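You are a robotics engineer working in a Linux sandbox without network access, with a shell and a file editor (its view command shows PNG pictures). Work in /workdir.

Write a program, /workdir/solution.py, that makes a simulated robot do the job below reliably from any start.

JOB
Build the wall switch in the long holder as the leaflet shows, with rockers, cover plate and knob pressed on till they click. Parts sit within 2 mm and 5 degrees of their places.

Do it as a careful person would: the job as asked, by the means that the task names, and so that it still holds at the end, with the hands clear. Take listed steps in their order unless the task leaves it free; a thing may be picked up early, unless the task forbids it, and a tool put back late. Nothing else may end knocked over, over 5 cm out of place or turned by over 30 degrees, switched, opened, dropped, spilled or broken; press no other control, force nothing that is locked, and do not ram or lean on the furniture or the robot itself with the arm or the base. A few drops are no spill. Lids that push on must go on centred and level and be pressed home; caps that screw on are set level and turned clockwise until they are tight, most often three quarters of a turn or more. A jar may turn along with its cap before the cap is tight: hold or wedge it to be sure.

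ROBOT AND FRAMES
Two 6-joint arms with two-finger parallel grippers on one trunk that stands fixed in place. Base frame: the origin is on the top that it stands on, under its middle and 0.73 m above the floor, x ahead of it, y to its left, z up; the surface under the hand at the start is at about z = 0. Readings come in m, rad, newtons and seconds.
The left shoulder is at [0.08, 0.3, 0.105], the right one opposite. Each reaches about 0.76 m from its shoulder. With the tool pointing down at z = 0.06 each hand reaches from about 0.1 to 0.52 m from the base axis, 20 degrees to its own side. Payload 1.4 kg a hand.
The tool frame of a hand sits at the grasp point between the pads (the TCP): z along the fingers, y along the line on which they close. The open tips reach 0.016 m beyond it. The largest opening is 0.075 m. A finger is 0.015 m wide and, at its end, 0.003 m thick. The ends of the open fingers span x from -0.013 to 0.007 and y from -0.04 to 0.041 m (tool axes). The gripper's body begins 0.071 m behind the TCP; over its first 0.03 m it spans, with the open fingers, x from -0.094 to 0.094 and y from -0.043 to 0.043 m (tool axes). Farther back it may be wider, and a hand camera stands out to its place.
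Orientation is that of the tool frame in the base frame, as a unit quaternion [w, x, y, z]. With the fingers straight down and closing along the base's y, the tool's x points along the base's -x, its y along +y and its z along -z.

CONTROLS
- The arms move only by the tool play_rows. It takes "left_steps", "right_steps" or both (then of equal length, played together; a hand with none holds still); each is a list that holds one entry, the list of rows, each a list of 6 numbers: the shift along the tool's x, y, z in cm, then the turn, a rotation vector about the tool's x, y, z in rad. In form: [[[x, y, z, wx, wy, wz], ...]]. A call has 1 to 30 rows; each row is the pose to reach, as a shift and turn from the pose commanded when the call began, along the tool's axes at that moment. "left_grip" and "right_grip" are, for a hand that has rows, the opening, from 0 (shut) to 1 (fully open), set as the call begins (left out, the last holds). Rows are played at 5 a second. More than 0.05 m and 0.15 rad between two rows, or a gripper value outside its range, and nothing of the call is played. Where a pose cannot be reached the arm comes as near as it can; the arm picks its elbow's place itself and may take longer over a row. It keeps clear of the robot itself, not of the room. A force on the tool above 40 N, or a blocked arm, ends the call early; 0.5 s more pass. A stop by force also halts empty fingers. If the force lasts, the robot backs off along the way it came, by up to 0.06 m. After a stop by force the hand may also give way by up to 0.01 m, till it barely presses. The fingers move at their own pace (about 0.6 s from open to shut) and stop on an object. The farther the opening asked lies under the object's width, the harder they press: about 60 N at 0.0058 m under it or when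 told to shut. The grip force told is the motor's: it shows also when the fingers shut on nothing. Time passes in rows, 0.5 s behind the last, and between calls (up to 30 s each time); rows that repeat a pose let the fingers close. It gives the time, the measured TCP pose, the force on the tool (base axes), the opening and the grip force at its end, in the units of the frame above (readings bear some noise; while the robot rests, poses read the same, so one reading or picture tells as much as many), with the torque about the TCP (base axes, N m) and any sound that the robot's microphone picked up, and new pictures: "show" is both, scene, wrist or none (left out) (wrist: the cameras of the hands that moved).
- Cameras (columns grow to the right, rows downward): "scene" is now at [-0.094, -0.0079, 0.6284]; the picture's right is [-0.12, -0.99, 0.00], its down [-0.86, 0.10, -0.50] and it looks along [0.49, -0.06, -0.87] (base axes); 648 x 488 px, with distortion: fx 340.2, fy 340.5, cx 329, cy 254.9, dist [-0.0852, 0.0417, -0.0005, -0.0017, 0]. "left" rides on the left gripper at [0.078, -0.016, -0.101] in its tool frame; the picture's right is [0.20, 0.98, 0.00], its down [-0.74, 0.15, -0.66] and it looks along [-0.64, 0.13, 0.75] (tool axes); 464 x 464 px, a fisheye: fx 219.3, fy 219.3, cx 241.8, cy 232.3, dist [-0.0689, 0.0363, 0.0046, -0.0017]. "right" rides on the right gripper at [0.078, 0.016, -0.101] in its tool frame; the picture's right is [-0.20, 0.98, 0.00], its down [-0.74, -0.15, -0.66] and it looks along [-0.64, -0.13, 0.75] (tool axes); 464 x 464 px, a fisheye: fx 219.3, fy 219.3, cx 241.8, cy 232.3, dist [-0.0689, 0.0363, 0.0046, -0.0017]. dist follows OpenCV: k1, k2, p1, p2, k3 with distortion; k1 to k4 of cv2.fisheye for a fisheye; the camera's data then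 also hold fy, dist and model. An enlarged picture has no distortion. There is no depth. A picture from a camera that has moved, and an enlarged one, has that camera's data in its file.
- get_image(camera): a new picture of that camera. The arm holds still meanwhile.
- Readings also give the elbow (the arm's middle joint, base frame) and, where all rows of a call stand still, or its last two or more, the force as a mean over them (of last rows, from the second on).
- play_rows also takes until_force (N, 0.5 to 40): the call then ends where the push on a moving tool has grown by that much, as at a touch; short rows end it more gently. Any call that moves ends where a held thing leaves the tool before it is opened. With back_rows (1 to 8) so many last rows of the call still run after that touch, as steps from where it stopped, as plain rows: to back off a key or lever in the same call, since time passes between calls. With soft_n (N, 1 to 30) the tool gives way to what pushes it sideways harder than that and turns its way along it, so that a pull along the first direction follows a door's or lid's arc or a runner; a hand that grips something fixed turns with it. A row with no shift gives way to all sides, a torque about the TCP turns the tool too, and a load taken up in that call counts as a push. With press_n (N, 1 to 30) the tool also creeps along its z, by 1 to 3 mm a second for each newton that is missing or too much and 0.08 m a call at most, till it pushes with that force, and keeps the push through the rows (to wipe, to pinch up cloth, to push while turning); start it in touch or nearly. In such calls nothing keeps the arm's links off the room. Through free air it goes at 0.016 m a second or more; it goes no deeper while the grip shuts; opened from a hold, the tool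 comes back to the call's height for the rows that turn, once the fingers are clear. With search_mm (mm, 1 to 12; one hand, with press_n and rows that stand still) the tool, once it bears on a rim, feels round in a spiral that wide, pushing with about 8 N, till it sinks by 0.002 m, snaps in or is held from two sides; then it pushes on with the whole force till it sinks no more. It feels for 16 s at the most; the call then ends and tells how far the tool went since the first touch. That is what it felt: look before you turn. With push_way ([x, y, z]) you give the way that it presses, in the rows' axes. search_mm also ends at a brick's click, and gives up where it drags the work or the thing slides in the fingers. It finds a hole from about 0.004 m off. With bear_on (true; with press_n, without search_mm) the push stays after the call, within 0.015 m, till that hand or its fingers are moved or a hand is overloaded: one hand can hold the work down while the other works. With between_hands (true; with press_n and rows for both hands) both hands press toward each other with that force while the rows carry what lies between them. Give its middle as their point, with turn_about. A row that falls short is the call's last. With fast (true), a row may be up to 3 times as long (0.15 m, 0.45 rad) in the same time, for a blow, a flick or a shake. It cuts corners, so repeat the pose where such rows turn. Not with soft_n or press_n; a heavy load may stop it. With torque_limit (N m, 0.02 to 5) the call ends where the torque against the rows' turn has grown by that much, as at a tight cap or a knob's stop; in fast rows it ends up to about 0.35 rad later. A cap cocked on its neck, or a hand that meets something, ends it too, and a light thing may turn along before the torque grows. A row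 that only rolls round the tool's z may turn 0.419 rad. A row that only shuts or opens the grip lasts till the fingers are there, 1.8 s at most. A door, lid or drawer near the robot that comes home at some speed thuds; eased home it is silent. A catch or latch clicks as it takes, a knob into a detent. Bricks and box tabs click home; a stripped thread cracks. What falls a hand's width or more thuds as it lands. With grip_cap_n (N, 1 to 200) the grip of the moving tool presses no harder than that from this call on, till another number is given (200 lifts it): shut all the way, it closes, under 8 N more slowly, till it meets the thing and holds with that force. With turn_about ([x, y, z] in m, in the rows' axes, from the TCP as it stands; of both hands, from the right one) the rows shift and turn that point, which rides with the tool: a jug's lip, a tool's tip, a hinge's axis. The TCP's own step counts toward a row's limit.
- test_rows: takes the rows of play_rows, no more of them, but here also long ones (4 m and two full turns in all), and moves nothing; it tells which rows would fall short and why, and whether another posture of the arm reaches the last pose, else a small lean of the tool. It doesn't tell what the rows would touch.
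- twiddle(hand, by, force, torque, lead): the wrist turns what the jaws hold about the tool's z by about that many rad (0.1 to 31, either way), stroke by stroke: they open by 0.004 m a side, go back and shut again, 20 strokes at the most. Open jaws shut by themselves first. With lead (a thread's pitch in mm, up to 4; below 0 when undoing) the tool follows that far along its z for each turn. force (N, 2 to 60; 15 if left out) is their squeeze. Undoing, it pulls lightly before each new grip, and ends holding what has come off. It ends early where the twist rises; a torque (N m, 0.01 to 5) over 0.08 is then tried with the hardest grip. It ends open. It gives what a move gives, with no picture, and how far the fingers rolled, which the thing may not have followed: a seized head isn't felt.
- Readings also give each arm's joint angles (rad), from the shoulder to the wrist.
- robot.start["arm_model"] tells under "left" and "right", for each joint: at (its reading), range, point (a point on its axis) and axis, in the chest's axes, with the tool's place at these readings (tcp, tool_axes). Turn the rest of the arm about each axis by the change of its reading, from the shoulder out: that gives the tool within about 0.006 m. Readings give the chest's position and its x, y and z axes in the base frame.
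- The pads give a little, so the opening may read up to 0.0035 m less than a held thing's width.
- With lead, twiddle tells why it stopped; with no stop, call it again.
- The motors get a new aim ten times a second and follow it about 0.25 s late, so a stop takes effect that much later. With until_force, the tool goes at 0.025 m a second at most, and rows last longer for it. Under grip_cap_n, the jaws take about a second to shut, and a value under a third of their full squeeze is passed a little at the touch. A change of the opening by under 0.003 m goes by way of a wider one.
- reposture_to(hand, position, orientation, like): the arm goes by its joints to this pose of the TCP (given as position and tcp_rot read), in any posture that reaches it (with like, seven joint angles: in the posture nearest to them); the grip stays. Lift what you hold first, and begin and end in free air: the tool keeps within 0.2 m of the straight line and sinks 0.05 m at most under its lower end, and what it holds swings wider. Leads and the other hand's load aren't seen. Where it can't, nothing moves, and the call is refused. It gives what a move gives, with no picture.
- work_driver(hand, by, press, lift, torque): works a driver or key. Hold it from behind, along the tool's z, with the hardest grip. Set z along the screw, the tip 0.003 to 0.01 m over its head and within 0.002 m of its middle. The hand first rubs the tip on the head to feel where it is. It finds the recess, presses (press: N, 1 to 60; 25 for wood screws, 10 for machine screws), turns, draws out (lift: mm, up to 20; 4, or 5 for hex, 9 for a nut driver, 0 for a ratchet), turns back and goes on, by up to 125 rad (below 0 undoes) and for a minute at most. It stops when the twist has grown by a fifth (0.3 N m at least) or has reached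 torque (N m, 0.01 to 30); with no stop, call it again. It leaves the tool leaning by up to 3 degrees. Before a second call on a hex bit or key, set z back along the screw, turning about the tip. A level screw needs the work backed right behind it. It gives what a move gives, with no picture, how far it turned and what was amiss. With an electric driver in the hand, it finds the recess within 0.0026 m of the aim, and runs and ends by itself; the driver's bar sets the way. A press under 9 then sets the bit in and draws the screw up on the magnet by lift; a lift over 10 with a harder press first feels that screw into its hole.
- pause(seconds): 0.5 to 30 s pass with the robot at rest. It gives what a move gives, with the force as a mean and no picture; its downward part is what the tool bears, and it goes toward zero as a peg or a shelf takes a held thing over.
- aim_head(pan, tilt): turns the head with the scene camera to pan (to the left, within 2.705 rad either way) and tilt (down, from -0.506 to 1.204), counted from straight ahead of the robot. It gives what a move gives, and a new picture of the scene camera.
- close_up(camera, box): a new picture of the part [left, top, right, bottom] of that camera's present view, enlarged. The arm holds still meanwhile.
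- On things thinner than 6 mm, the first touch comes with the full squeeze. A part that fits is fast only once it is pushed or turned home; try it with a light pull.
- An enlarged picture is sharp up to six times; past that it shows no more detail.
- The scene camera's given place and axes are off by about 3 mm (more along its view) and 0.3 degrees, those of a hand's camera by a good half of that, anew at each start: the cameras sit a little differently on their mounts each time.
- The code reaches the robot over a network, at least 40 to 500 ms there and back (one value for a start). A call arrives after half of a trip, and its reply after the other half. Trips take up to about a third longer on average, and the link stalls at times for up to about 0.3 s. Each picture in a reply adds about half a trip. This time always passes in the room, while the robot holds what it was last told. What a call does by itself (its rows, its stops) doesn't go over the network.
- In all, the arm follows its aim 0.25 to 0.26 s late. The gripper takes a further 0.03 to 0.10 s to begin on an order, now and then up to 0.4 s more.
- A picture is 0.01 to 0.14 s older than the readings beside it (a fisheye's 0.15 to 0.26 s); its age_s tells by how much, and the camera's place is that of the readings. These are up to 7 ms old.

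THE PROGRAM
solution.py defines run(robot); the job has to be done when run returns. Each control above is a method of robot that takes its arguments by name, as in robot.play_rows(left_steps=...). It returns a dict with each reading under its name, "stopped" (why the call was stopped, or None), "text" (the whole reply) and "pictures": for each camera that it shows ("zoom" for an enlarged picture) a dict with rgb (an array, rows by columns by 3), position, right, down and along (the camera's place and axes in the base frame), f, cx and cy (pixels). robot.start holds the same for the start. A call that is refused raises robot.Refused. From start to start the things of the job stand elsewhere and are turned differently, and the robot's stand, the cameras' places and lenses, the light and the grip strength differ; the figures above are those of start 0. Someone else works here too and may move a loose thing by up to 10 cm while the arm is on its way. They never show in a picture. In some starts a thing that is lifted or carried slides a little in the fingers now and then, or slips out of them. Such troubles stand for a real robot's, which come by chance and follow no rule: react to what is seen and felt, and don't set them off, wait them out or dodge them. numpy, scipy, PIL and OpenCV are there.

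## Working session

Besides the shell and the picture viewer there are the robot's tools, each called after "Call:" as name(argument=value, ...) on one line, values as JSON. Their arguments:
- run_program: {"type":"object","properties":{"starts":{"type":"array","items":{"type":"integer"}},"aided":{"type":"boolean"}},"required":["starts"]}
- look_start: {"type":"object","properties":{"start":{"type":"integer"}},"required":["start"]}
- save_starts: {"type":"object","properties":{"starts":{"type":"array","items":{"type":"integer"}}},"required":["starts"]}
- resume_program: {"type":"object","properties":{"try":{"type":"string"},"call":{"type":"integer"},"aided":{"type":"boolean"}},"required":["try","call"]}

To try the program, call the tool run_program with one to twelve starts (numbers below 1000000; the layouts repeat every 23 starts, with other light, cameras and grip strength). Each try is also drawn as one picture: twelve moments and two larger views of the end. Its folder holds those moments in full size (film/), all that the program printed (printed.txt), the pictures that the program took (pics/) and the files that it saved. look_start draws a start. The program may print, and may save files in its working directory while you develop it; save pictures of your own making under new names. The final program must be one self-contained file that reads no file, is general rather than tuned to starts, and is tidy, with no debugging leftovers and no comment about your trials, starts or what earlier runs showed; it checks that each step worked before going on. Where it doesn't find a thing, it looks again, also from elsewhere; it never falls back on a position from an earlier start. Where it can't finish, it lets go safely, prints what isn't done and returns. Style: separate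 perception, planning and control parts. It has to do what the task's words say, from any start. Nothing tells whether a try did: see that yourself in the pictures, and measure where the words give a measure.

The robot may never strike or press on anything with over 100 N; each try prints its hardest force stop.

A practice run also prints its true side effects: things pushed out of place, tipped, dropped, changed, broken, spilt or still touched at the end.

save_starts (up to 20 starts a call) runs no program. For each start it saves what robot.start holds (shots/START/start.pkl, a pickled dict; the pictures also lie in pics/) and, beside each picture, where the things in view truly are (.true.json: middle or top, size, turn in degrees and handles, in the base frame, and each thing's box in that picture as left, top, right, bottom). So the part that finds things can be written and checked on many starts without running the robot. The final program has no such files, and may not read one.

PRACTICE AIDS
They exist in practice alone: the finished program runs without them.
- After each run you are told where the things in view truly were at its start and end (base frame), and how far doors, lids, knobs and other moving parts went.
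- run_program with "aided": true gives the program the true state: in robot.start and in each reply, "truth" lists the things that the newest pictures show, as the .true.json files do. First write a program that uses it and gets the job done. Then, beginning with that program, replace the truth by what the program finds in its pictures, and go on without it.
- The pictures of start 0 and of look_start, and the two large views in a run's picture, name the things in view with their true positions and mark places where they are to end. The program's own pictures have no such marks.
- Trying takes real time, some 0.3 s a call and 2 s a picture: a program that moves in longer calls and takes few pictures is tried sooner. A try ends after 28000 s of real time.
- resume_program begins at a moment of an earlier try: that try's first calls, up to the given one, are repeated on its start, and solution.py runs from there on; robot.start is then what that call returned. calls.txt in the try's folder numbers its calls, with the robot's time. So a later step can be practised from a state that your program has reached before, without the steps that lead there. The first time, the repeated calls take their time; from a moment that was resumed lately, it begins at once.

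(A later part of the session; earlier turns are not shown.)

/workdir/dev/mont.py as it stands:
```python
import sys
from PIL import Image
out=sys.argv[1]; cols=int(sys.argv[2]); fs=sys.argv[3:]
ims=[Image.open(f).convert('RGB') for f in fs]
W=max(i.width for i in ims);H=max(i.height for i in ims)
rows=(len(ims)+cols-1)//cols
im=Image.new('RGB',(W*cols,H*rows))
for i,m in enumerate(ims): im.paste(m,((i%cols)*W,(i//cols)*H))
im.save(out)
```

```bash
cd /workdir; d=$(ls -d runs/* | tail -1); cat $d/printed.txt | sed 's/  */ /g'; ls $d/pics
```

```text
/workdir/runs/005_start0 2 ['Refused', 'start']
 [0 0 0 0 0 0] moved mm [0.1004 0.0996 0.0002] rot deg [-0.11 0. 0. ] dq [ 0. 0. 0. 0. 0. -0.001 0. ] F [-0.4, 0.6, 0.1] 0.9 None 0.7
clock: 0.9
left_position: [0.3982, 0.297, 0.1344]
left_tcp_rot: [0.002, -0.002, 1.0, -0.003]
left_wrist_force: [-0.5, 0.0, -1.7]
left_mean force: [0.0, -0.34, -0.1]
left_ft_torque: [0.02, 0.01, 0.04]
left_grip_width: 0.0749
left_gripper_force: 0.0
left_joint angles: [0.005, 0.435, 0.0, 1.255, 1.449, 1.566, 0.01]
left_elbow: [0.1914, 0.2984, 0.3439]
right_position: [0.3979, -0.2971, 0.1313]
right_tcp_rot: [0.001, 0.002, 1.0, 0.003]
right_wrist_force: [-0.4, 0.6, 0.1]
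right_mean force: [0.17, 0.23, -0.26]
right_ft_torque: [0.03, -0.01, 0.01]
right_grip_width: 0.0752
right_gripper_force: 0.1
right_joint angles: [0.005, 0.431, 0.0, 1.272, 1.435, 1.566, 0.009]
right_elbow: [0.1896, -0.2967, 0.3445]
right joints allow a turn about the tool's z of: [2.094, -2.094]
chest position: [0.0, -0.0002, 0.105]
chest axes: [[1.0, 0.0, 0.0], [0.0, 1.0, 0.0], [0.0, 0.0, 1.0]]
head pan, tilt: [-0.12, 1.049]
{'stopped': None, 'clock': 0.9, 'left_position': [0.3982, 0.297, 0.1344], 'left_tcp_rot': [0.002, -0.002, 1.0, -0.003], 'left_wrist_force': [-0.5, 0.0, -1.7], 'left_mean force': [0.0, -0.34, -0.1], 'left_ft_torque': [0.02, 0.01, 0.04], 'left_grip_width': 0.0749, 'left_gripper_force': 0.0, 'left_joint angles': [0.005, 0.435, 0.0, 1.255, 1.449, 1.566, 0.01], 'left_elbow': [0.1914, 0.2984, 0.3439], 'right_position': [0.3979, -0.2971, 0.1313], 'right_tcp_rot': [0.001, 0.002, 1.0, 0.003], 'right_wrist_force': [-0.4, 0.6, 0.1], 'right_mean force': [0.17, 0.23, -0.26], 'right_ft_torque': [0.03, -0.01, 0.01], 'right_grip_width': 0.0752, 'right_gripper_force': 0.1, 'right_joint angles': [0.005, 0.431, 0.0, 1.272, 1.435, 1.566, 0.009], 'right_elbow': [0.1896, -0.2967, 0.3445], "right joints allow a turn about the tool's z of": [2.094, -2.094], 'chest position': [0.0, -0.0002, 0.105], 'chest axes': [[1.0, 0.0, 0.0], [0.0, 1.0, 0.0], [0.0, 0.0, 1.0]], 'head pan, tilt': [-0.12, 1.049]}
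 [10. 8. 2. 0. 0. 0.] moved mm [98.8664 79.7664 23.2828] rot deg [ 0. 0.23 -0.46] dq [ 0.278 -0.34 0. 0.526 -0.182 0. 0.272] F [3.0, 0.5, 0.7] 2.5 None 1.9
 [0 0 0 0 0 0] moved mm [0.498 0.2996 0.4028] rot deg [-0. 0.11 0. ] dq [0.001 0. 0. 0.001 0. 0. 0. ] F [1.9, 0.0, 0.6] 3.9 None 2.9
 [0.1 0. 0. 0. 0. 0. ] moved mm [ 0.8064 -0.289 -1.2986] rot deg [ 0. -0.34 0.11] dq [ 0. -0.009 0. 0.004 0. 0. 0. ] F [2.4, 0.6, 0.3] 4.8 None 3.9
 [0.1 0. 0. 0. 0. 0. ] moved mm [ 0.2982 0.4036 -0.4982] rot deg [ 0. -0.11 -0. ] dq [ 0.002 -0.002 0. 0. 0. 0. 0.002] F [1.5, 0.8, 0.8] 5.8 None 4.9
 [0.1 0. 0. 0. 0. 0. ] moved mm [ 2.298 0.207 -0.408] rot deg [0. 0. 0.] dq [ 0.002 -0.008 0. 0.007 0.002 0. 0.003] F [2.4, 0.3, 1.3] 6.8 None 6.6
 [0.1 0. 0. 0. 0. 0. ] moved mm [ 0.0006 -0.1006 0.0994] rot deg [0. 0. 0.] dq [0. 0.001 0. 0. 0. 0. 0. ] F [2.3, 0.4, 0.9] 7.8 None 7.2
 [0.1 0. 0. 0. 0. 0. ] moved mm [ 1.0986 -0.0954 -0.405 ] rot deg [0. 0. 0.] dq [ 0. -0.005 0. 0.003 0. 0. 0. ] F [1.9, 1.5, 0.2] 8.8 None 8.1
 [0.1 0. 0. 0. 0. 0. ] moved mm [ 0.6978 -0.2944 -0.7046] rot deg [0. 0. 0.] dq [ 0. -0.005 0. 0.002 0.002 0. 0. ] F [2.3, 0.0, 0.4] 9.7 None 9.1
 [0.1 0. 0. 0. 0. 0. ] moved mm [2.0004 0.6016 0.3956] rot deg [0. 0. 0.] dq [ 0.005 -0.005 0. 0.007 0. 0. 0.005] F [2.7, 0.9, 0.7] 10.7 None 10.2
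 [0.1 0. 0. 0. 0. 0. ] moved mm [ 1.2966 -0.092 -0.9058] rot deg [-0.11 -0.11 -0. ] dq [ 0. -0.006 0. 0.004 0.001 0. 0. ] F [2.1, -0.2, 0.4] 11.7 None 11.2
 [-0.1 0. 0. 0. 0. 0. ] moved mm [-0.399 -0.5008 -0.0016] rot deg [ 0. -0. 0.11] dq [-0.003 0. 0. -0.002 0. 0. -0.001] F [-1.2, 0.0, -0.2] 12.7 None 12.9
 [-0.1 0. 0. 0. 0. 0. ] moved mm [-0.1994 -0.7008 0.0956] rot deg [ 0. -0. 0.11] dq [-0.002 0. 0. 0. 0. 0. 0. ] F [-1.2, 0.0, -0.5] 13.7 None 13.9
 [-0.1 0. 0. 0. 0. 0. ] moved mm [-1.4988 0.0014 0.209 ] rot deg [ 0. -0. 0.11] dq [-0.002 0.006 0. -0.005 0. 0. 0. ] F [-2.6, -0.3, -1.0] 14.6 None 14.8
 [-0.1 0. 0. 0. 0. 0. ] moved mm [-0.9924 0.6975 0.8116] rot deg [0. 0.23 0. ] dq [ 0.002 0.007 0. -0.004 0. 0. 0.001] F [-1.9, -1.5, -0.5] 15.6 None 15.7
 [-0.1 0. 0. 0. 0. 0. ] moved mm [-0.2992 0.2012 0.0022] rot deg [-0. 0. -0.11] dq [ 0. 0.001 0. -0.002 0. 0. 0. ] F [-1.1, -0.6, -0.5] 16.6 None 16.6
 [-0.1 0. 0. 0. 0. 0. ] moved mm [-1.0006 -0.1972 -0.0996] rot deg [ 0. -0. 0.11] dq [ 0. 0.006 0. -0.005 0. 0. -0.001] F [-2.2, -0.1, -0.6] 17.6 None 17.6
 [-0.1 0. 0. 0. 0. 0. ] moved mm [-1.5974 0.504 0.3072] rot deg [0. 0. 0.] dq [-0.002 0.005 0. -0.003 0. 0. 0. ] F [-1.6, -0.3, -0.3] 18.6 None 19.2
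 [-0.1 0. 0. 0. 0. 0. ] moved mm [-0.9006 0.514 -1.2941] rot deg [-0. -0.23 -0. ] dq [ 0.002 0. 0. -0.007 0.002 0. 0.001] F [-1.8, -1.0, -1.2] 19.6 None 20.5
 [0. 0.1 0. 0. 0. 0. ] moved mm [-0.1 0.0004 0.0006] rot deg [0. 0. 0.] dq [ 0. 0. 0. 0. 0. 0. -0.001] F [-1.5, -0.8, -0.8] 20.6 None 21.5
 [0. 0.1 0. 0. 0. 0. ] moved mm [-0.4948 1.3019 0.0134] rot deg [ 0.11 0. -0.23] dq [ 0.003 0.003 0. -0.004 0. 0. 0.001] F [-1.6, -1.1, -2.2] 21.6 None 22.1
 [0. 0.1 0. 0. 0. 0. ] moved mm [-0.8 0.8 0.0096] rot deg [0. 0. 0.] dq [ 0.002 0.004 0. -0.003 0. 0. 0.002] F [-3.0, -0.1, -1.9] 22.5 None 22.8
 [0. 0.1 0. 0. 0. 0. ] moved mm [-0.0036 1.1036 -0.5934] rot deg [0. 0. 0.] dq [ 0.004 0. 0. -0.004 0.004 0. 0.004] F [-2.7, -1.2, -0.9] 23.5 None 23.9
 [0. 0.1 0. 0. 0. 0. ] moved mm [-0.1006 1.0006 -0.0934] rot deg [-0. 0. -0.11] dq [ 0.003 0.003 0. -0.003 0. 0. 0.001] F [-1.9, -0.3, -0.1] 24.5 None 25.8
 [0. 0.1 0. 0. 0. 0. ] moved mm [ 0.0988 0.3008 -0.0988] rot deg [0. 0. 0.] dq [0. 0. 0. 0. 0. 0. 0.002] F [0.1, 0.4, 0.1] 25.5 None 26.9
 [0. 0.1 0. 0. 0. 0. ] moved mm [0.6 1.1988 0.4036] rot deg [-0. 0.11 0. ] dq [ 0.005 0. 0. 0.001 -0.002 0. 0.004] F [0.7, 0.1, -0.5] 26.4 None 27.5
 [0. 0.1 0. 0. 0. 0. ] moved mm [-0.1022 1.0998 0.007 ] rot deg [0. 0. 0.] dq [ 0.004 0.002 0. -0.001 0.002 0. 0.003] F [-1.9, -1.4, 0.7] 27.4 None 28.4
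 [ 0. -0.1 0. 0. 0. 0. ] moved mm [-0.1004 0.0004 -0.0996] rot deg [0. 0. 0.] dq [0. 0. 0. 0. 0. 0. 0.] F [-1.5, -0.7, -1.0] 28.4 None 29.3
 [ 0. -0.1 0. 0. 0. 0. ] moved mm [-0.7962 -1.3034 0.2954] rot deg [ 0. -0. 0.23] dq [-0.005 0.002 0. 0. 0. 0. -0.002] F [0.6, -0.1, 0.7] 29.4 None 30.2
 [ 0. -0.1 0. 0. 0. 0. ] moved mm [-0.1014 -0.9004 0.095 ] rot deg [ 0. -0. 0.23] dq [-0.004 -0.002 0. 0. 0. 0. 0. ] F [2.6, 0.7, 0.5] 30.4 None 32.0
 [ 0. -0.1 0. 0. 0. 0. ] moved mm [ 0.3982 -0.3024 -0.0034] rot deg [0. 0.11 0. ] dq [-0.002 0. 0. 0.001 0. 0. 0. ] F [-0.6, 0.7, -1.0] 31.3 None 32.8
 [ 0. -0.1 0. 0. 0. 0. ] moved mm [ 0.0934 -1.2024 0.2926] rot deg [0. 0. 0.] dq [-0.003 0. 0. 0. 0. 0. -0.001] F [1.8, 1.6, 1.1] 32.3 None 33.6
 [ 0. -0.1 0. 0. 0. 0. ] moved mm [-0.0006 -0.1 -0.0006] rot deg [0. 0. 0.] dq [0. 0. 0. 0.002 0. 0. 0. ] F [2.0, 1.3, -0.1] 33.3 None 34.7
 [ 0. -0.1 0. 0. 0. 0. ] moved mm [ 0.2908 -1.6029 0.1898] rot deg [0. 0.11 0. ] dq [-0.005 -0.002 0. 0.002 0. 0. -0.006] F [2.0, 0.6, 1.2] 34.3 None 35.6
 [ 0. -0.1 0. 0. 0. 0. ] moved mm [-0.2096 -1.5975 -0.2096] rot deg [-0. -0.11 0.11] dq [-0.006 -0.001 0. 0.002 0. 0. -0.005] F [2.8, 1.4, 0.9] 35.2 None 36.2
 [0. 0. 0.1 0. 0. 0. ] moved mm [ 0.8003 -0.2124 0.9972] rot deg [0. 0.23 0. ] dq [ 0. 0. 0. 0.003 -0.002 0. 0. ] F [1.8, 1.1, 0.7] 36.2 None 37.6
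 [0. 0. 0.1 0. 0. 0. ] moved mm [-0.3974 0.4014 0.3016] rot deg [-0. -0.11 -0.11] dq [ 0.002 0. 0. 0.002 -0.004 0. 0. ] F [0.6, -1.0, 1.0] 37.2 None 38.4
 [0. 0. 0.1 0. 0. 0. ] moved mm [0.6036 0.5886 1.3036] rot deg [0. 0. 0.] dq [ 0.002 0. 0. 0.005 -0.005 0. 0. ] F [1.0, 0.6, 0.9] 38.2 None 39.3
 [0. 0. 0.1 0. 0. 0. ] moved mm [ 0.094 -1.012 1.894] rot deg [0. 0.11 0.11] dq [-0.002 0. 0. 0.007 -0.005 0. 0. ] F [1.8, 0.7, 2.0] 39.1 None 39.9
 [0. 0. 0.1 0. 0. 0. ] moved mm [0. 0. 0.] rot deg [0. 0. 0.] dq [0. 0. 0. 0. 0. 0. 0.] F [0.6, 0.6, 0.5] 40.1 None 40.7
 [0. 0. 0.1 0. 0. 0. ] moved mm [-0.0028 -0.106 0.9994] rot deg [0. 0. 0.] dq [-0.002 0. 0. 0.004 -0.004 0. 0. ] F [1.2, 1.4, 0.9] 41.1 None 41.7
 [0. 0. 0.1 0. 0. 0. ] moved mm [ 0.0943 -0.2128 1.999 ] rot deg [0. 0. 0.] dq [ 0. 0. 0. 0.008 -0.008 0. -0.002] F [2.0, 0.4, 1.2] 42.1 None 43.4
 [0. 0. 0.1 0. 0. 0. ] moved mm [-0.1966 0.4998 0.3026] rot deg [-0. -0.11 -0.11] dq [ 0.002 0. 0. 0.002 -0.002 0. 0. ] F [1.2, -0.7, 1.1] 43.1 None 44.9
 [ 0. 0. -0.1 0. 0. 0. ] moved mm [-0.1994 0.1018 -0.0994] rot deg [0. 0. 0.] dq [ 0. 0. 0. -0.002 0. 0. 0. ] F [-2.2, -0.2, -1.2] 44.0 None 46.0
 [ 0. 0. -0.1 0. 0. 0. ] moved mm [-0.4994 0.1096 -1.0994] rot deg [-0.12 -0.23 -0. ] dq [ 0. -0.002 0. -0.003 0. 0. 0. ] F [2.5, 0.7, 0.0] 45.0 None 46.8
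 [ 0. 0. -0.1 0. 0. 0. ] moved mm [-0.0048 0.0096 -1.2 ] rot deg [0. 0.11 0. ] dq [ 0. 0.002 0. -0.005 0.007 0. 0. ] F [-0.6, -0.6, -1.2] 46.0 None 47.5
 [ 0. 0. -0.1 0. 0. 0. ] moved mm [-0.0994 0.1006 0.001 ] rot deg [0. 0. 0.] dq [0. 0. 0. 0. 0. 0. 0.] F [-0.4, 0.6, -0.9] 47.0 None 48.2
 [ 0. 0. -0.1 0. 0. 0. ] moved mm [-0.0044 -0.392 -1.0032] rot deg [ 0. -0. 0.11] dq [ 0. -0.002 0. -0.004 0.005 0. 0. ] F [-0.1, -0.1, -1.2] 48.0 None 49.7
 [ 0. 0. -0.1 0. 0. 0. ] moved mm [-0.2022 0.0104 -1.0996] rot deg [0. 0. 0.] dq [-0.002 0. 0. -0.005 0.004 0. 0. ] F [-0.5, 0.4, -1.2] 48.9 None 50.7
 [ 0. 0. -0.1 0. 0. 0. ] moved mm [-0.1002 0.0016 -0.0998] rot deg [0. 0. 0.] dq [0. 0. 0. 0. 0. 0. 0.] F [-0.5, 0.0, -0.7] 49.9 None 51.3
 [ 0. 0. -0.1 0. 0. 0. ] moved mm [-0.2055 -0.0792 -2.4003] rot deg [-0. -0.11 -0. ] dq [ 0. 0. 0. -0.009 0.008 0. 0. ] F [-0.2, -0.2, -1.4] 50.9 None 52.0
 [0. 0. 0. 0. 0. 0.01] moved mm [ 0.4996 -0.1048 0.0972] rot deg [0. 0. 0.] dq [-0.001 -0.002 0. 0.004 -0.001 0. 0. ] F [2.0, 1.3, 0.8] 51.9 None 53.2
 [0. 0. 0. 0. 0. 0.01] moved mm [-0.4056 -0.4936 -0.4024] rot deg [ 0. -0. 0.57] dq [-0.002 0. 0. -0.002 0.001 0. 0.006] F [-1.0, 0.1, -0.8] 52.9 None 54.2
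 [0. 0. 0. 0. 0. 0.01] moved mm [-0.5003 0.0098 -0.098 ] rot deg [ 0.11 -0.12 0.57] dq [-0.002 0. 0. -0.002 0. 0. 0.008] F [-0.3, 0.1, -0.9] 53.8 None 56.1
 [0. 0. 0. 0. 0. 0.01] moved mm [ 0.8069 0.2787 -0.2031] rot deg [-0.11 -0. 0.57] dq [ 0. -0.003 0. 0.004 -0.001 0. 0.011] F [3.2, 1.5, 0.3] 54.8 None 57.0
 [0. 0. 0. 0. 0. 0.01] moved mm [-0.1961 0.1075 0.002 ] rot deg [ 0.12 -0. 0.57] dq [-0.001 0.001 0. 0. 0. 0. 0.01 ] F [0.8, 0.4, 0.4] 55.8 None 57.8
 [0. 0. 0. 0. 0. 0.01] moved mm [-0.1016 0.0066 -0.2994] rot deg [ 0. -0. 0.69] dq [-0.002 0. 0. -0.002 0.001 0. 0.009] F [0.4, -0.9, -1.7] 56.8 None 58.7
 [0. 0. 0. 0.01 0. 0. ] moved mm [-0.1851 0.3151 -0.597 ] rot deg [ 0.23 -0.01 -0.12] dq [ 0.003 0. 0. -0.004 0.006 0.005 0.004] F [-1.8, -1.2, -1.3] 57.8 None 59.8
 [0. 0. 0. 0.01 0. 0. ] moved mm [ 0.2774 -0.3151 -0.8023] rot deg [ 0.69 -0.02 0.11] dq [ 0.005 0. 0. -0.005 0.005 0.01 0.008] F [-2.5, -1.7, -1.1] 58.8 None 60.8
 [0. 0. 0. 0.01 0. 0. ] moved mm [0.6153 0.1705 0.6945] rot deg [ 0.58 0.33 -0.12] dq [ 0.007 0.009 0. -0.003 0.007 0.009 0.002] F [-2.8, -1.8, -2.1] 59.8 None 62.5
 [0. 0. 0. 0.01 0. 0. ] moved mm [-0.1113 -0.1898 0.2039] rot deg [ 0.69 -0.02 0.23] dq [ 0.004 0.004 0. -0.002 0.003 0.01 0.009] F [-1.8, -1.3, -1.8] 60.7 None 63.3
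 [0. 0. 0. 0.01 0. 0. ] moved mm [-0.1122 -0.1933 0.0063] rot deg [ 0.12 0.11 -0. ] dq [0.002 0. 0. 0. 0. 0.002 0. ] F [-1.7, -0.9, -0.8] 61.7 None 64.0
 [0. 0. 0. 0.01 0. 0. ] moved mm [-0.1502 0.8172 0.1721] rot deg [ 0.69 -0.03 -0.23] dq [ 0.008 0.005 0. -0.005 0.004 0.012 0.005] F [-1.5, -1.4, -1.2] 62.7 None 64.8
 [ 0. 0. 0. -0.01 0. 0. ] moved mm [-0.1695 -1.1863 0.1547] rot deg [-0.11 0.01 0.23] dq [-0.003 0. 0. 0. 0. -0.001 0. ] F [1.0, 1.2, 0.6] 63.7 None 65.6
 [ 0. 0. 0. -0.01 0. 0. ] moved mm [ 0.3929 -0.1157 0.2055] rot deg [-0.23 0.12 -0. ] dq [-0.004 -0.002 0. 0.003 -0.002 -0.006 -0.002] F [-0.3, 0.5, -0.8] 64.6 None 66.6
 [ 0. 0. 0. -0.01 0. 0. ] moved mm [1.0161 0.2453 0.1931] rot deg [-0.69 0.02 0.11] dq [-0.005 -0.007 0. 0.007 -0.003 -0.01 -0.001] F [1.8, 1.0, 0.4] 65.6 None 68.0
 [ 0. 0. 0. -0.01 0. 0. ] moved mm [ 0.0998 -0.0064 0.0005] rot deg [ 0.11 -0. 0.11] dq [0. 0. 0. 0. 0. 0. 0.] F [2.2, 1.4, 1.1] 66.6 None 69.1
 [ 0. 0. 0. -0.01 0. 0. ] moved mm [ 0.9717 -0.4679 -0.083 ] rot deg [-0.81 -0.32 0. ] dq [-0.005 -0.01 0. 0.012 -0.009 -0.01 -0.007] F [3.4, 0.5, 0.6] 67.6 None 69.9
 [ 0. 0. 0. -0.01 0. 0. ] moved mm [-0.4271 1.1257 -0.3169] rot deg [-0.79 0.26 0.11] dq [-0.005 0. 0. -0.001 -0.002 -0.014 -0.004] F [-2.2, 0.4, -1.3] 68.5 None 70.7
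{'stopped': None, 'text': 'right hand would fall short: row 1, 2, 3 (row 1: joint 4 at its end (1 is at the shoulder); short by 0.134 m and 0.0 rad; no clear posture reaches the last pose from here)', 'right hand would fall short': 'row 1, 2, 3 (row 1: joint 4 at its end (1 is at the shoulder); short by 0.134 m and 0.0 rad; no clear posture reaches the last pose from here)', 'pictures': {}}
clock: 70.2
left_position: [0.3982, 0.2973, 0.1346]
left_tcp_rot: [0.002, -0.003, 1.0, -0.003]
left_wrist_force: [0.6, 0.2, 0.2]
left_ft_torque: [-0.02, -0.01, 0.0]
left_grip_width: 0.0749
left_gripper_force: 0.1
left_joint angles: [0.005, 0.435, 0.0, 1.255, 1.449, 1.566, 0.009]
left_elbow: [0.1914, 0.2984, 0.3439]
right_position: [0.2995, -0.1009, 0.1002]
right_tcp_rot: [0.0, -0.704, 0.71, -0.001]
right_wrist_force: [-1.2, -1.9, -1.1]
right_ft_torque: [-0.03, -0.03, -0.02]
right_grip_width: 0.0752
right_gripper_force: 0.1
right_joint angles: [0.792, 0.269, 0.0, 1.618, 1.255, 1.574, -0.77]
right_elbow: [0.1246, -0.2348, 0.3614]
chest position: [0.0, -0.0002, 0.105]
chest axes: [[1.0, 0.0, 0.0], [0.0, 1.0, 0.0], [0.0, 0.0, 1.0]]
head pan, tilt: [-0.12, 1.049]
taken 74.32783102989197
taken 75.5322482585907
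{'position': array([ 0.2812, -0.177 , 0.2015]), 'right': array([-0.9779, 0.2091, -0.0013]), 'down': array([0.1573, 0.7397, 0.6544]), 'along': array([ 0.1378, 0.6396, -0.7562]), 'f': 219.3, 'cx': 241.8, 'cy': 232.3, 'fy': 219.3, 'dist': array([-0.0689, 0.0363, 0.0046, -0.0017]), 'model': 'fisheye', 'age_s': 0.2}
1.45 times; it has an f, cx and cy of its own 77.26577425003052
{'position': array([ 0.2812, -0.177 , 0.2015]), 'right': array([-0.9779, 0.2091, -0.0013]), 'down': array([0.1572, 0.7396, 0.6544]), 'along': array([ 0.1378, 0.6397, -0.7562]), 'f': 318.3, 'cx': 211.0, 'cy': 302.2, 'age_s': 0.222} (464, 464, 3)
0.49 times; it has an f, cx and cy of its own 78.35725545883179
{'position': array([ 0.2812, -0.177 , 0.2015]), 'right': array([-0.9779, 0.2091, -0.0014]), 'down': array([0.1572, 0.7396, 0.6544]), 'along': array([ 0.1379, 0.6397, -0.7562]), 'f': 108.2, 'cx': 231.8, 'cy': 231.8, 'age_s': 0.197} (464, 464, 3)
2.61 times; it has an f, cx and cy of its own 79.28086757659912
{'position': array([ 0.2812, -0.177 , 0.2015]), 'right': array([-0.9779, 0.2091, -0.0014]), 'down': array([0.1572, 0.7396, 0.6545]), 'along': array([ 0.1379, 0.6397, -0.7561]), 'f': 572.6, 'cx': 205.3, 'cy': 269.9, 'age_s': 0.205} (464, 464, 3)
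3.94 times; it has an f, cx and cy of its own 80.47265839576721
000_left.json
000_left.png
000_right.json
000_right.png
000_scene.json
000_scene.png
084_scene.json
084_scene.png
085_right.json
085_right.png
086_zoom.json
086_zoom.png
087_zoom.json
087_zoom.png
088_zoom.json
088_zoom.png
089_zoom.json
089_zoom.png
```

```bash
cd /workdir; d=runs/005_start0/pics; python3 dev/mont.py dev/m.png 3 $d/084_scene.png $d/085_right.png $d/086_zoom.png $d/088_zoom.png $d/089_zoom.png $d/087_zoom.png; ls runs/005_start0/film
```

```text
00_0s.png
01_6s.png
02_18s.png
03_24s.png
04_29s.png
05_35s.png
06_47s.png
07_53s.png
08_59s.png
09_65s.png
10_70s.png
11_73s.png
```

View /workdir/dev/m.png

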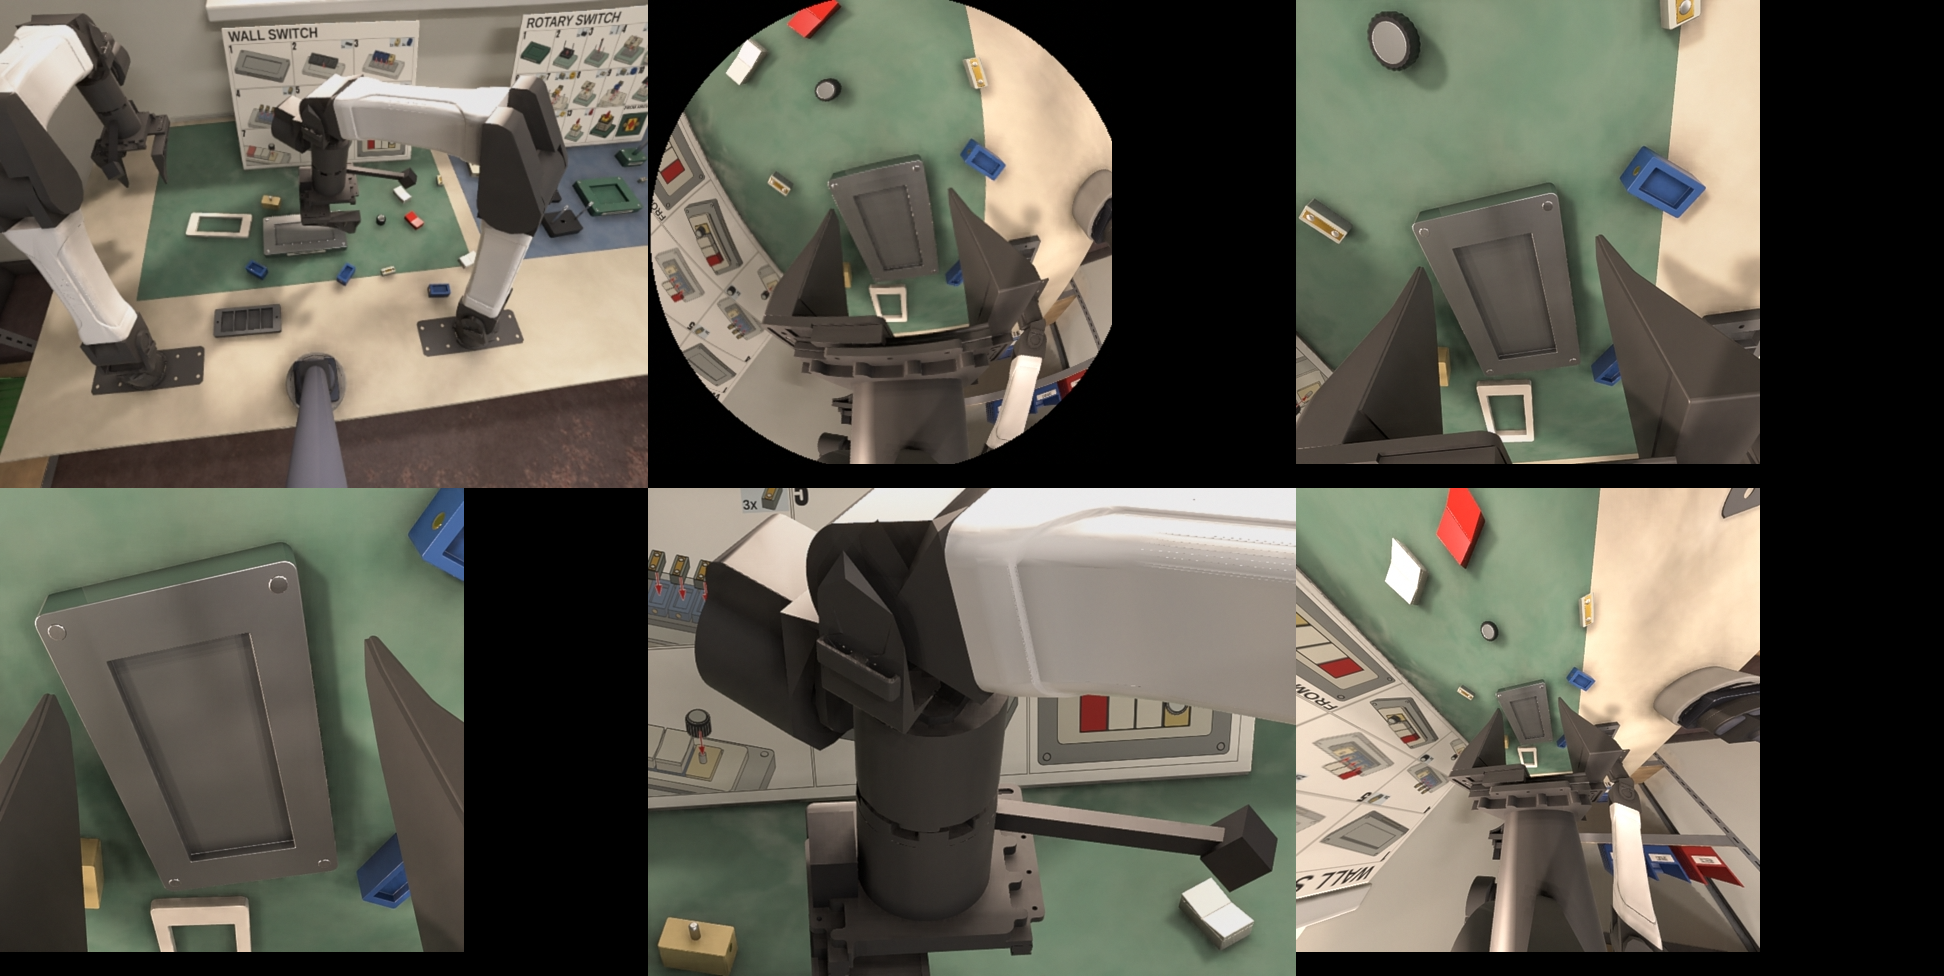

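View /workdir/runs/005_start0/film.png

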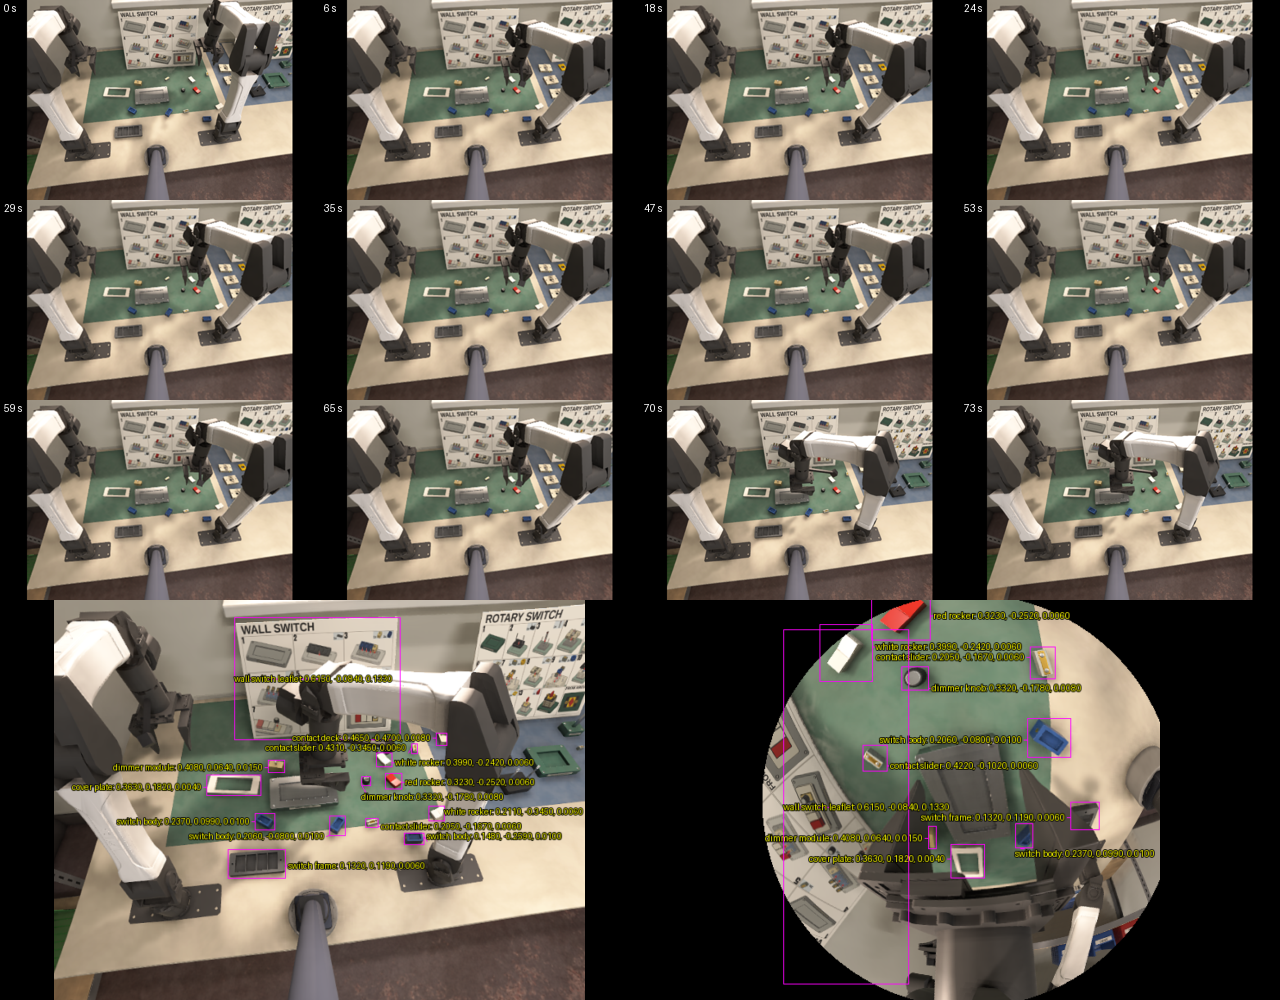

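```bash
cd /workdir; mkdir -p src; cat > dev/base.py <<'EOF'
"""early helpers for experiments"""
import numpy as np, cv2, pickle, time
from scipy.spatial.transform import Rotation as Rot
np.set_printoptions(precision=4, suppress=True, linewidth=200)
def T(R=None,p=(0,0,0)):
    M=np.eye(4); M[:3,:3]=np.eye(3) if R is None else R; M[:3,3]=p; return M
def rv(v): return Rot.from_rotvec(v).as_matrix()
def logR(R): return Rot.from_matrix(R[:3,:3]).as_rotvec()
inv=np.linalg.inv
def ap(M,P): return np.asarray(P)@M[:3,:3].T+M[:3,3]
def down(x,y,z,h):
    c,s=np.cos(h),np.sin(h)
    return T(np.array([[c,s,0],[s,-c,0],[0,0,-1.]]),(x,y,z))
def pose(r,h):
    w,x,y,z=r[h+"_tcp_rot"]; return T(Rot.from_quat([x,y,z,w]).as_matrix(),r[h+"_position"])
def campose(p):
    R=np.array([p['right'],p['down'],p['along']],float).T
    u,_,vt=np.linalg.svd(R); return T(u@vt,p['position'])
def proj(p,Pc):
    x,y,z=np.asarray(Pc,float).T; fy=p.get('fy',p['f']); m=p.get('model')
    if m=='fisheye':
        r=np.hypot(x,y)+1e-12; t=np.arctan2(r,z); k=p['dist']
        d=t*(1+k[0]*t**2+k[1]*t**4+k[2]*t**6+k[3]*t**8)/r; a,b=x*d,y*d
    else:
        a,b=x/z,y/z
        if m=='radial':
            k1,k2,p1,p2,k3=p['dist']; r2=a*a+b*b; g=1+k1*r2+k2*r2**2+k3*r2**3
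            a,b=a*g+2*p1*a*b+p2*(r2+2*a*a), b*g+p1*(r2+2*b*b)+2*p2*a*b
    return np.stack([p['f']*a+p['cx'],fy*b+p['cy']],-1)
class Rig:
    def __init__(s,robot):
        s.robot=robot; s.r=robot.start; s.cmd={h:pose(s.r,h) for h in('left','right')}; s.log=[]
        s.pics={c:(robot.start['pictures'].get(c) or robot.get_image(camera=c)['pictures'][c]) for c in('scene','left','right')}
        s.mount={h:inv(pose(s.r,h))@campose(s.pics[h]) for h in('left','right')}
    def rows(s,h,way,step=0.03):
        out=[];a=s.cmd[h]
        for b in way:
            w=logR(a[:3,:3].T@b[:3,:3]); d=b[:3,3]-a[:3,3]
            n=max(1,int(np.ceil(max(np.linalg.norm(d)/step,np.linalg.norm(w)/0.14))))
            out+=[T(a[:3,:3]@rv(w*i/n),a[:3,3]+d*i/n) for i in range(1,n+1)]; a=b
        return out
    def go(s,h,*way,grip=None,step=0.03,**kw):
        P=s.rows(h,way,step)
        for i in range(0,len(P),30):
            ch=P[i:i+30]; I=inv(s.cmd[h])
            rows=[[*map(float,(I@p)[:3,3]*100),*map(float,logR(I@p))] for p in ch]
            a={h+'_steps':[rows]}
            if grip is not None: a[h+'_grip']=min(1.,grip/0.075)
            s.r=s.robot.play_rows(**a,**kw); s.cmd[h]=ch[-1]
            if s.r['stopped'] or 'press_n' in kw:
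                s.cmd[h]=pose(s.r,h)
                if s.r['stopped']: print('STOP',s.r['stopped']); break
        return s.r
    def keep(s,tag,cam,r,key):
        p=r['pictures'][key]
        s.log.append(dict(tag=tag,cam=cam,pic=p,read={k:v for k,v in s.r.items() if k not in('pictures','text','truth')},truth=r.get('truth'),cmd=dict(s.cmd)))
        return p
    def img(s,cam,tag=''):
        return s.keep(tag,cam,s.robot.get_image(camera=cam),cam)
    def zoombox(s,cam,box,tag=''):
        return s.keep(tag,cam,s.robot.close_up(camera=cam,box=[int(round(b)) for b in box]),'zoom')
    def zoom(s,cam,P,rad,tag=''):
        C=campose(s.pics[cam]) if cam=='scene' else pose(s.r,cam)@s.mount[cam]
        c=ap(inv(C),P); p=s.pics[cam]; u=proj(p,c); k=p['f']*rad/np.linalg.norm(c); H,W=p['rgb'].shape[:2]
        return s.zoombox(cam,[max(0,u[0]-k*W/H),max(0,u[1]-k),min(W,u[0]+k*W/H),min(H,u[1]+k)],tag)
    def save(s): pickle.dump(s.log,open('log.pkl','wb'))
EOF
cat > solution.py <<'EOF'
import sys; sys.path.insert(0,'/workdir/dev')
from base import *
def run(robot):
    g=Rig(robot); D=np.radians
    th=robot.start['truth']
    for t in th[:13]: g.zoom('scene',t['centre'],max(0.05,max(t['size'])*0.6),t['name'])
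    H=np.array([0.315,-0.01,0.015])
    g.zoom('scene',H,0.085,'holder')
    def find(n,x,y): return min((t for t in th if t['name']==n),key=lambda t:np.hypot(t['centre'][0]-x,t['centre'][1]-y))
    def views(h,name,c,rad,z,offs,back=0):
        b=np.arctan2((0.3 if h=='left' else -0.3)-c[1],0.06-c[0])
        for o in offs:
            a=b+D(o)
            g.go(h,down(c[0]+back*np.cos(a),c[1]+back*np.sin(a),z,a),step=0.04)
            g.img(h,name+' full'); g.zoom(h,c,rad,name)
    offs=[-70,0,70]
    for n,x,y in (('red rocker',.3,-.2),('dimmer knob',.3,-.2),('contact slider',.2,-.17),('switch body',.2,-.08)):
        t=find(n,x,y); views('right',n,t['centre'],0.042,0.05,offs); offs=offs[::-1]
    views('right','holder',H,0.11,0.07,[-40,40,100],0.01)
    g.go('right',down(0.3,-0.2,0.1,D(180)))
    for n,rad in (('cover plate',0.085),('dimmer module',0.042),('switch frame',0.08)):
        t=find(n,0,0); views('left',n,t['centre'],rad,0.062,[-70,-20,30] if n[0]!='d' else [60,0,-60])
    views('left','holder',H,0.11,0.07,[-100,-40,40],0.01)
    g.go('left',down(0.3,0.25,0.1,D(180)))
    # fingers: horizontal tool in front of the scene camera
    for w in (0.075,0.04,0.02,0.0):
        g.go('right',g.cmd['right'],g.cmd['right'],grip=w); g.zoombox('right',[165,150,325,310],'own fingers')
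    P=down(0.25,-0.1,0.12,D(-90))@T(rv([D(-55),0,0]))
    for P in (down(0.25,-0.1,0.12,D(-90))@T(rv([D(55),0,0])),down(0.3,-0.15,0.15,D(180))@T(rv([D(60),0,0]))):
        print(g.go('right',P,grip=0.04)['text'][-600:])
        g.img('scene','fingers'); g.zoom('scene',ap(P,[-0.01,0,-0.04]),0.09,'fingers'); g.zoom('scene',ap(P,[0,0,-0.01]),0.04,'fingers')
    g.save()
EOF
```

```text
(no output)
```

Call:
run_program(starts=[0], aided=true)

```text
start 0: the program ran to its end; ended at 114 s after 113 calls; force stops 0; side effects: none; picture: runs/006_start0/film.png
truly, at the start (base frame, m): switch frame middle [0.132, 0.119, 0.006], turned -91.0 degrees; switch body middle [0.206, -0.08, 0.01], turned -129.0 degrees; contact slider middle [0.205, -0.167, 0.006], turned 99.0 degrees; switch body middle [0.237, 0.099, 0.01], turned 144.0 degrees; contact slider middle [0.431, -0.345, 0.006], turned 171.0 degrees; switch body middle [0.148, -0.259, 0.01], turned -5.0 degrees; contact slider middle [0.422, -0.102, 0.006], turned -59.0 degrees; dimmer module middle [0.408, 0.064, 0.015], turned 163.0 degrees; red rocker middle [0.323, -0.252, 0.006], turned 119.0 degrees; white rocker middle [0.399, -0.242, 0.006], turned 116.0 degrees; white rocker middle [0.211, -0.345, 0.006], turned 20.0 degrees; cover plate middle [0.363, 0.182, 0.004], turned 81.0 degrees; dimmer knob middle [0.332, -0.178, 0.008], turned 77.0 degrees; contact deck middle [0.37, -0.47, 0.008], turned -85.0 degrees; contact deck middle [0.465, -0.47, 0.008], turned -96.0 degrees; contact deck middle [0.275, -0.47, 0.008], turned -93.0 degrees
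truly, at the end (base frame, m): switch frame middle [0.132, 0.119, 0.006], turned -91.0 degrees; switch body middle [0.206, -0.08, 0.01], turned -129.0 degrees; contact slider middle [0.205, -0.167, 0.006], turned 99.0 degrees; switch body middle [0.237, 0.099, 0.01], turned 144.0 degrees; contact slider middle [0.431, -0.345, 0.006], turned 171.0 degrees; switch body middle [0.148, -0.259, 0.01], turned -5.0 degrees; contact slider middle [0.422, -0.102, 0.006], turned -59.0 degrees; dimmer module middle [0.408, 0.064, 0.015], turned 163.0 degrees; red rocker middle [0.323, -0.252, 0.006], turned 119.0 degrees; white rocker middle [0.399, -0.242, 0.006], turned 116.0 degrees; cover plate middle [0.363, 0.182, 0.004], turned 81.0 degrees; dimmer knob middle [0.332, -0.178, 0.008], turned 77.0 degrees; wall switch leaflet middle [0.615, -0.084, 0.133], turned -92.0 degrees; contact deck middle [0.275, -0.47, 0.008], turned -93.0 degrees; contact deck middle [0.37, -0.47, 0.008], turned -85.0 degrees; contact deck middle [0.465, -0.47, 0.008], turned -96.0 degrees
: [0.182, 0.073, 0.0, 1.855, 1.213, 1.576, 0.185]
left_elbow: [0.0983, 0.2952, 0.3708]
right_position: [0.25, -0.1009, 0.1178]
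right_tcp_rot: [-0.325, 0.629, -0.628, 0.323]
right_wrist_force: [-0.4, 2.2, -0.1]
right_ft_torque: [0.02, 0.09, 0.01]
right_grip_width: 0.0398
right_gripper_force: 0.1
right_joint angles: [1.349, -0.12, 0.0, 2.264, 0.696, 2.491, -0.372]
right_elbow: [0.0564, -0.311, 0.3685]
right joints allow a turn about the tool's z of: [2.618, -1.745]
chest position: [0.0, -0.0002, 0.105]
chest axes: [[1.0, 0.0, 0.0], [0.0, 1.0, 0.0], [0.0, 0.0, 1.0]]
head pan, tilt: [-0.12, 1.049]
192, -0.362, 0.799, -0.44]
right_wrist_force: [0.1, -1.2, 0.3]
right_ft_torque: [0.0, 0.02, 0.01]
right_grip_width: 0.0398
right_gripper_force: 0.0
right_joint angles: [1.136, 0.387, 0.0, 1.663, 1.525, 2.505, 0.508]
right_elbow: [0.1079, -0.1882, 0.3491]
right hand out of reach, approached as far as the arm can: row 6 (row 6: joint 4 at its end (1 is at the shoulder); short by 0.002 m and 0.052 rad)
right joints allow a turn about the tool's z of: [0.349, -2.618]
chest position: [0.0, -0.0002, 0.105]
chest axes: [[1.0, 0.0, 0.0], [0.0, 1.0, 0.0], [0.0, 0.0, 1.0]]
head pan, tilt: [-0.12, 1.049]
```

```bash
cd /workdir; d=$(ls -d runs/* | tail -1); grep STOP $d/printed.txt; cat > dev/show.py <<'EOF'
import sys,pickle,numpy as np,cv2
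def mont(ims,cols,out='/workdir/dev/m.png',scale=1):
    W=max(i.shape[1] for i in ims);H=max(i.shape[0] for i in ims);rows=(len(ims)+cols-1)//cols
    M=np.zeros((H*rows,W*cols,3),np.uint8)
    for i,m in enumerate(ims):
        if m.ndim==2: m=np.dstack([m]*3)
        M[(i//cols)*H:(i//cols)*H+m.shape[0],(i%cols)*W:(i%cols)*W+m.shape[1]]=m
    if scale!=1: M=cv2.resize(M,None,fx=scale,fy=scale,interpolation=cv2.INTER_AREA if scale<1 else cv2.INTER_CUBIC)
    cv2.imwrite(out,M[...,::-1])
if __name__=='__main__':
    L=pickle.load(open(sys.argv[1]+'/log.pkl','rb'))
    if len(sys.argv)==2:
        print('; '.join(f"{i} {e['tag']}/{e['cam'][0]}/{e['pic']['f']:.0f}" for i,e in enumerate(L)))
    else:
        ims=[]
        for i in eval(sys.argv[3]):
            m=np.ascontiguousarray(L[i]['pic']['rgb']).copy(); cv2.putText(m,f"{i} {L[i]['tag']}",(3,14),0,0.5,(255,255,0)); ims.append(m)
        mont(ims,int(sys.argv[2]),scale=float(sys.argv[4]) if len(sys.argv)>4 else 1)
EOF
python3 dev/show.py $d
```

```text
0 switch frame/s/2129; 1 switch body/s/3378; 2 contact slider/s/3428; 3 switch body/s/3406; 4 contact slider/s/4106; 5 switch body/s/3378; 6 contact slider/s/3910; 7 dimmer module/s/3815; 8 red rocker/s/3780; 9 white rocker/s/3870; 10 white rocker/s/3570; 11 cover plate/s/2263; 12 dimmer knob/s/3696; 13 holder/s/2109; 14 red rocker full/r/219; 15 red rocker/r/808; 16 red rocker full/r/219; 17 red rocker/r/820; 18 red rocker full/r/219; 19 red rocker/r/814; 20 dimmer knob full/r/219; 21 dimmer knob/r/818; 22 dimmer knob full/r/219; 23 dimmer knob/r/818; 24 dimmer knob full/r/219; 25 dimmer knob/r/800; 26 contact slider full/r/219; 27 contact slider/r/830; 28 contact slider full/r/219; 29 contact slider/r/820; 30 contact slider full/r/219; 31 contact slider/r/814; 32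 switch body full/r/219; 33 switch body/r/795; 34 switch body full/r/219; 35 switch body/r/802; 36 switch body full/r/219; 37 switch body/r/800; 38 holder full/r/219; 39 holder/r/234; 40 holder full/r/219; 41 holder/r/230; 42 holder full/r/219; 43 holder/r/225; 44 cover plate full/l/219; 45 cover plate/l/333; 46 cover plate full/l/219; 47 cover plate/l/338; 48 cover plate full/l/219; 49 cover plate/l/335; 50 dimmer module full/l/219; 51 dimmer module/l/817; 52 dimmer module full/l/219; 53 dimmer module/l/818; 54 dimmer module full/l/219; 55 dimmer module/l/810; 56 switch frame full/l/219; 57 switch frame/l/368; 58 switch frame full/l/219; 59 switch frame/l/366; 60 switch frame full/l/219; 61 switch frame/l/366; 62 holder full/l/219; 63 holder/l/224; 64 holder full/l/219; 65 holder/l/218; 66 holder full/l/219; 67 holder/l/223; 68 own fingers/r/565; 69 own fingers/r/565; 70 own fingers/r/565; 71 own fingers/r/565; 72 fingers/s/340; 73 fingers/s/1560; 74 fingers/s/3718; 75 fingers/s/340; 76 fingers/s/1642; 77 fingers/s/3710
```

```bash
cd /workdir; python3 dev/show.py runs/006_start0 4 "[15,17,19,21,27,29,33,35,39,41,45,47,51,53,57,59]"; cp dev/m.png dev/m2.png; python3 dev/show.py runs/006_start0 3 "[69,70,71,73,74,76,77,10,1]"
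```

```text
(no output)
```

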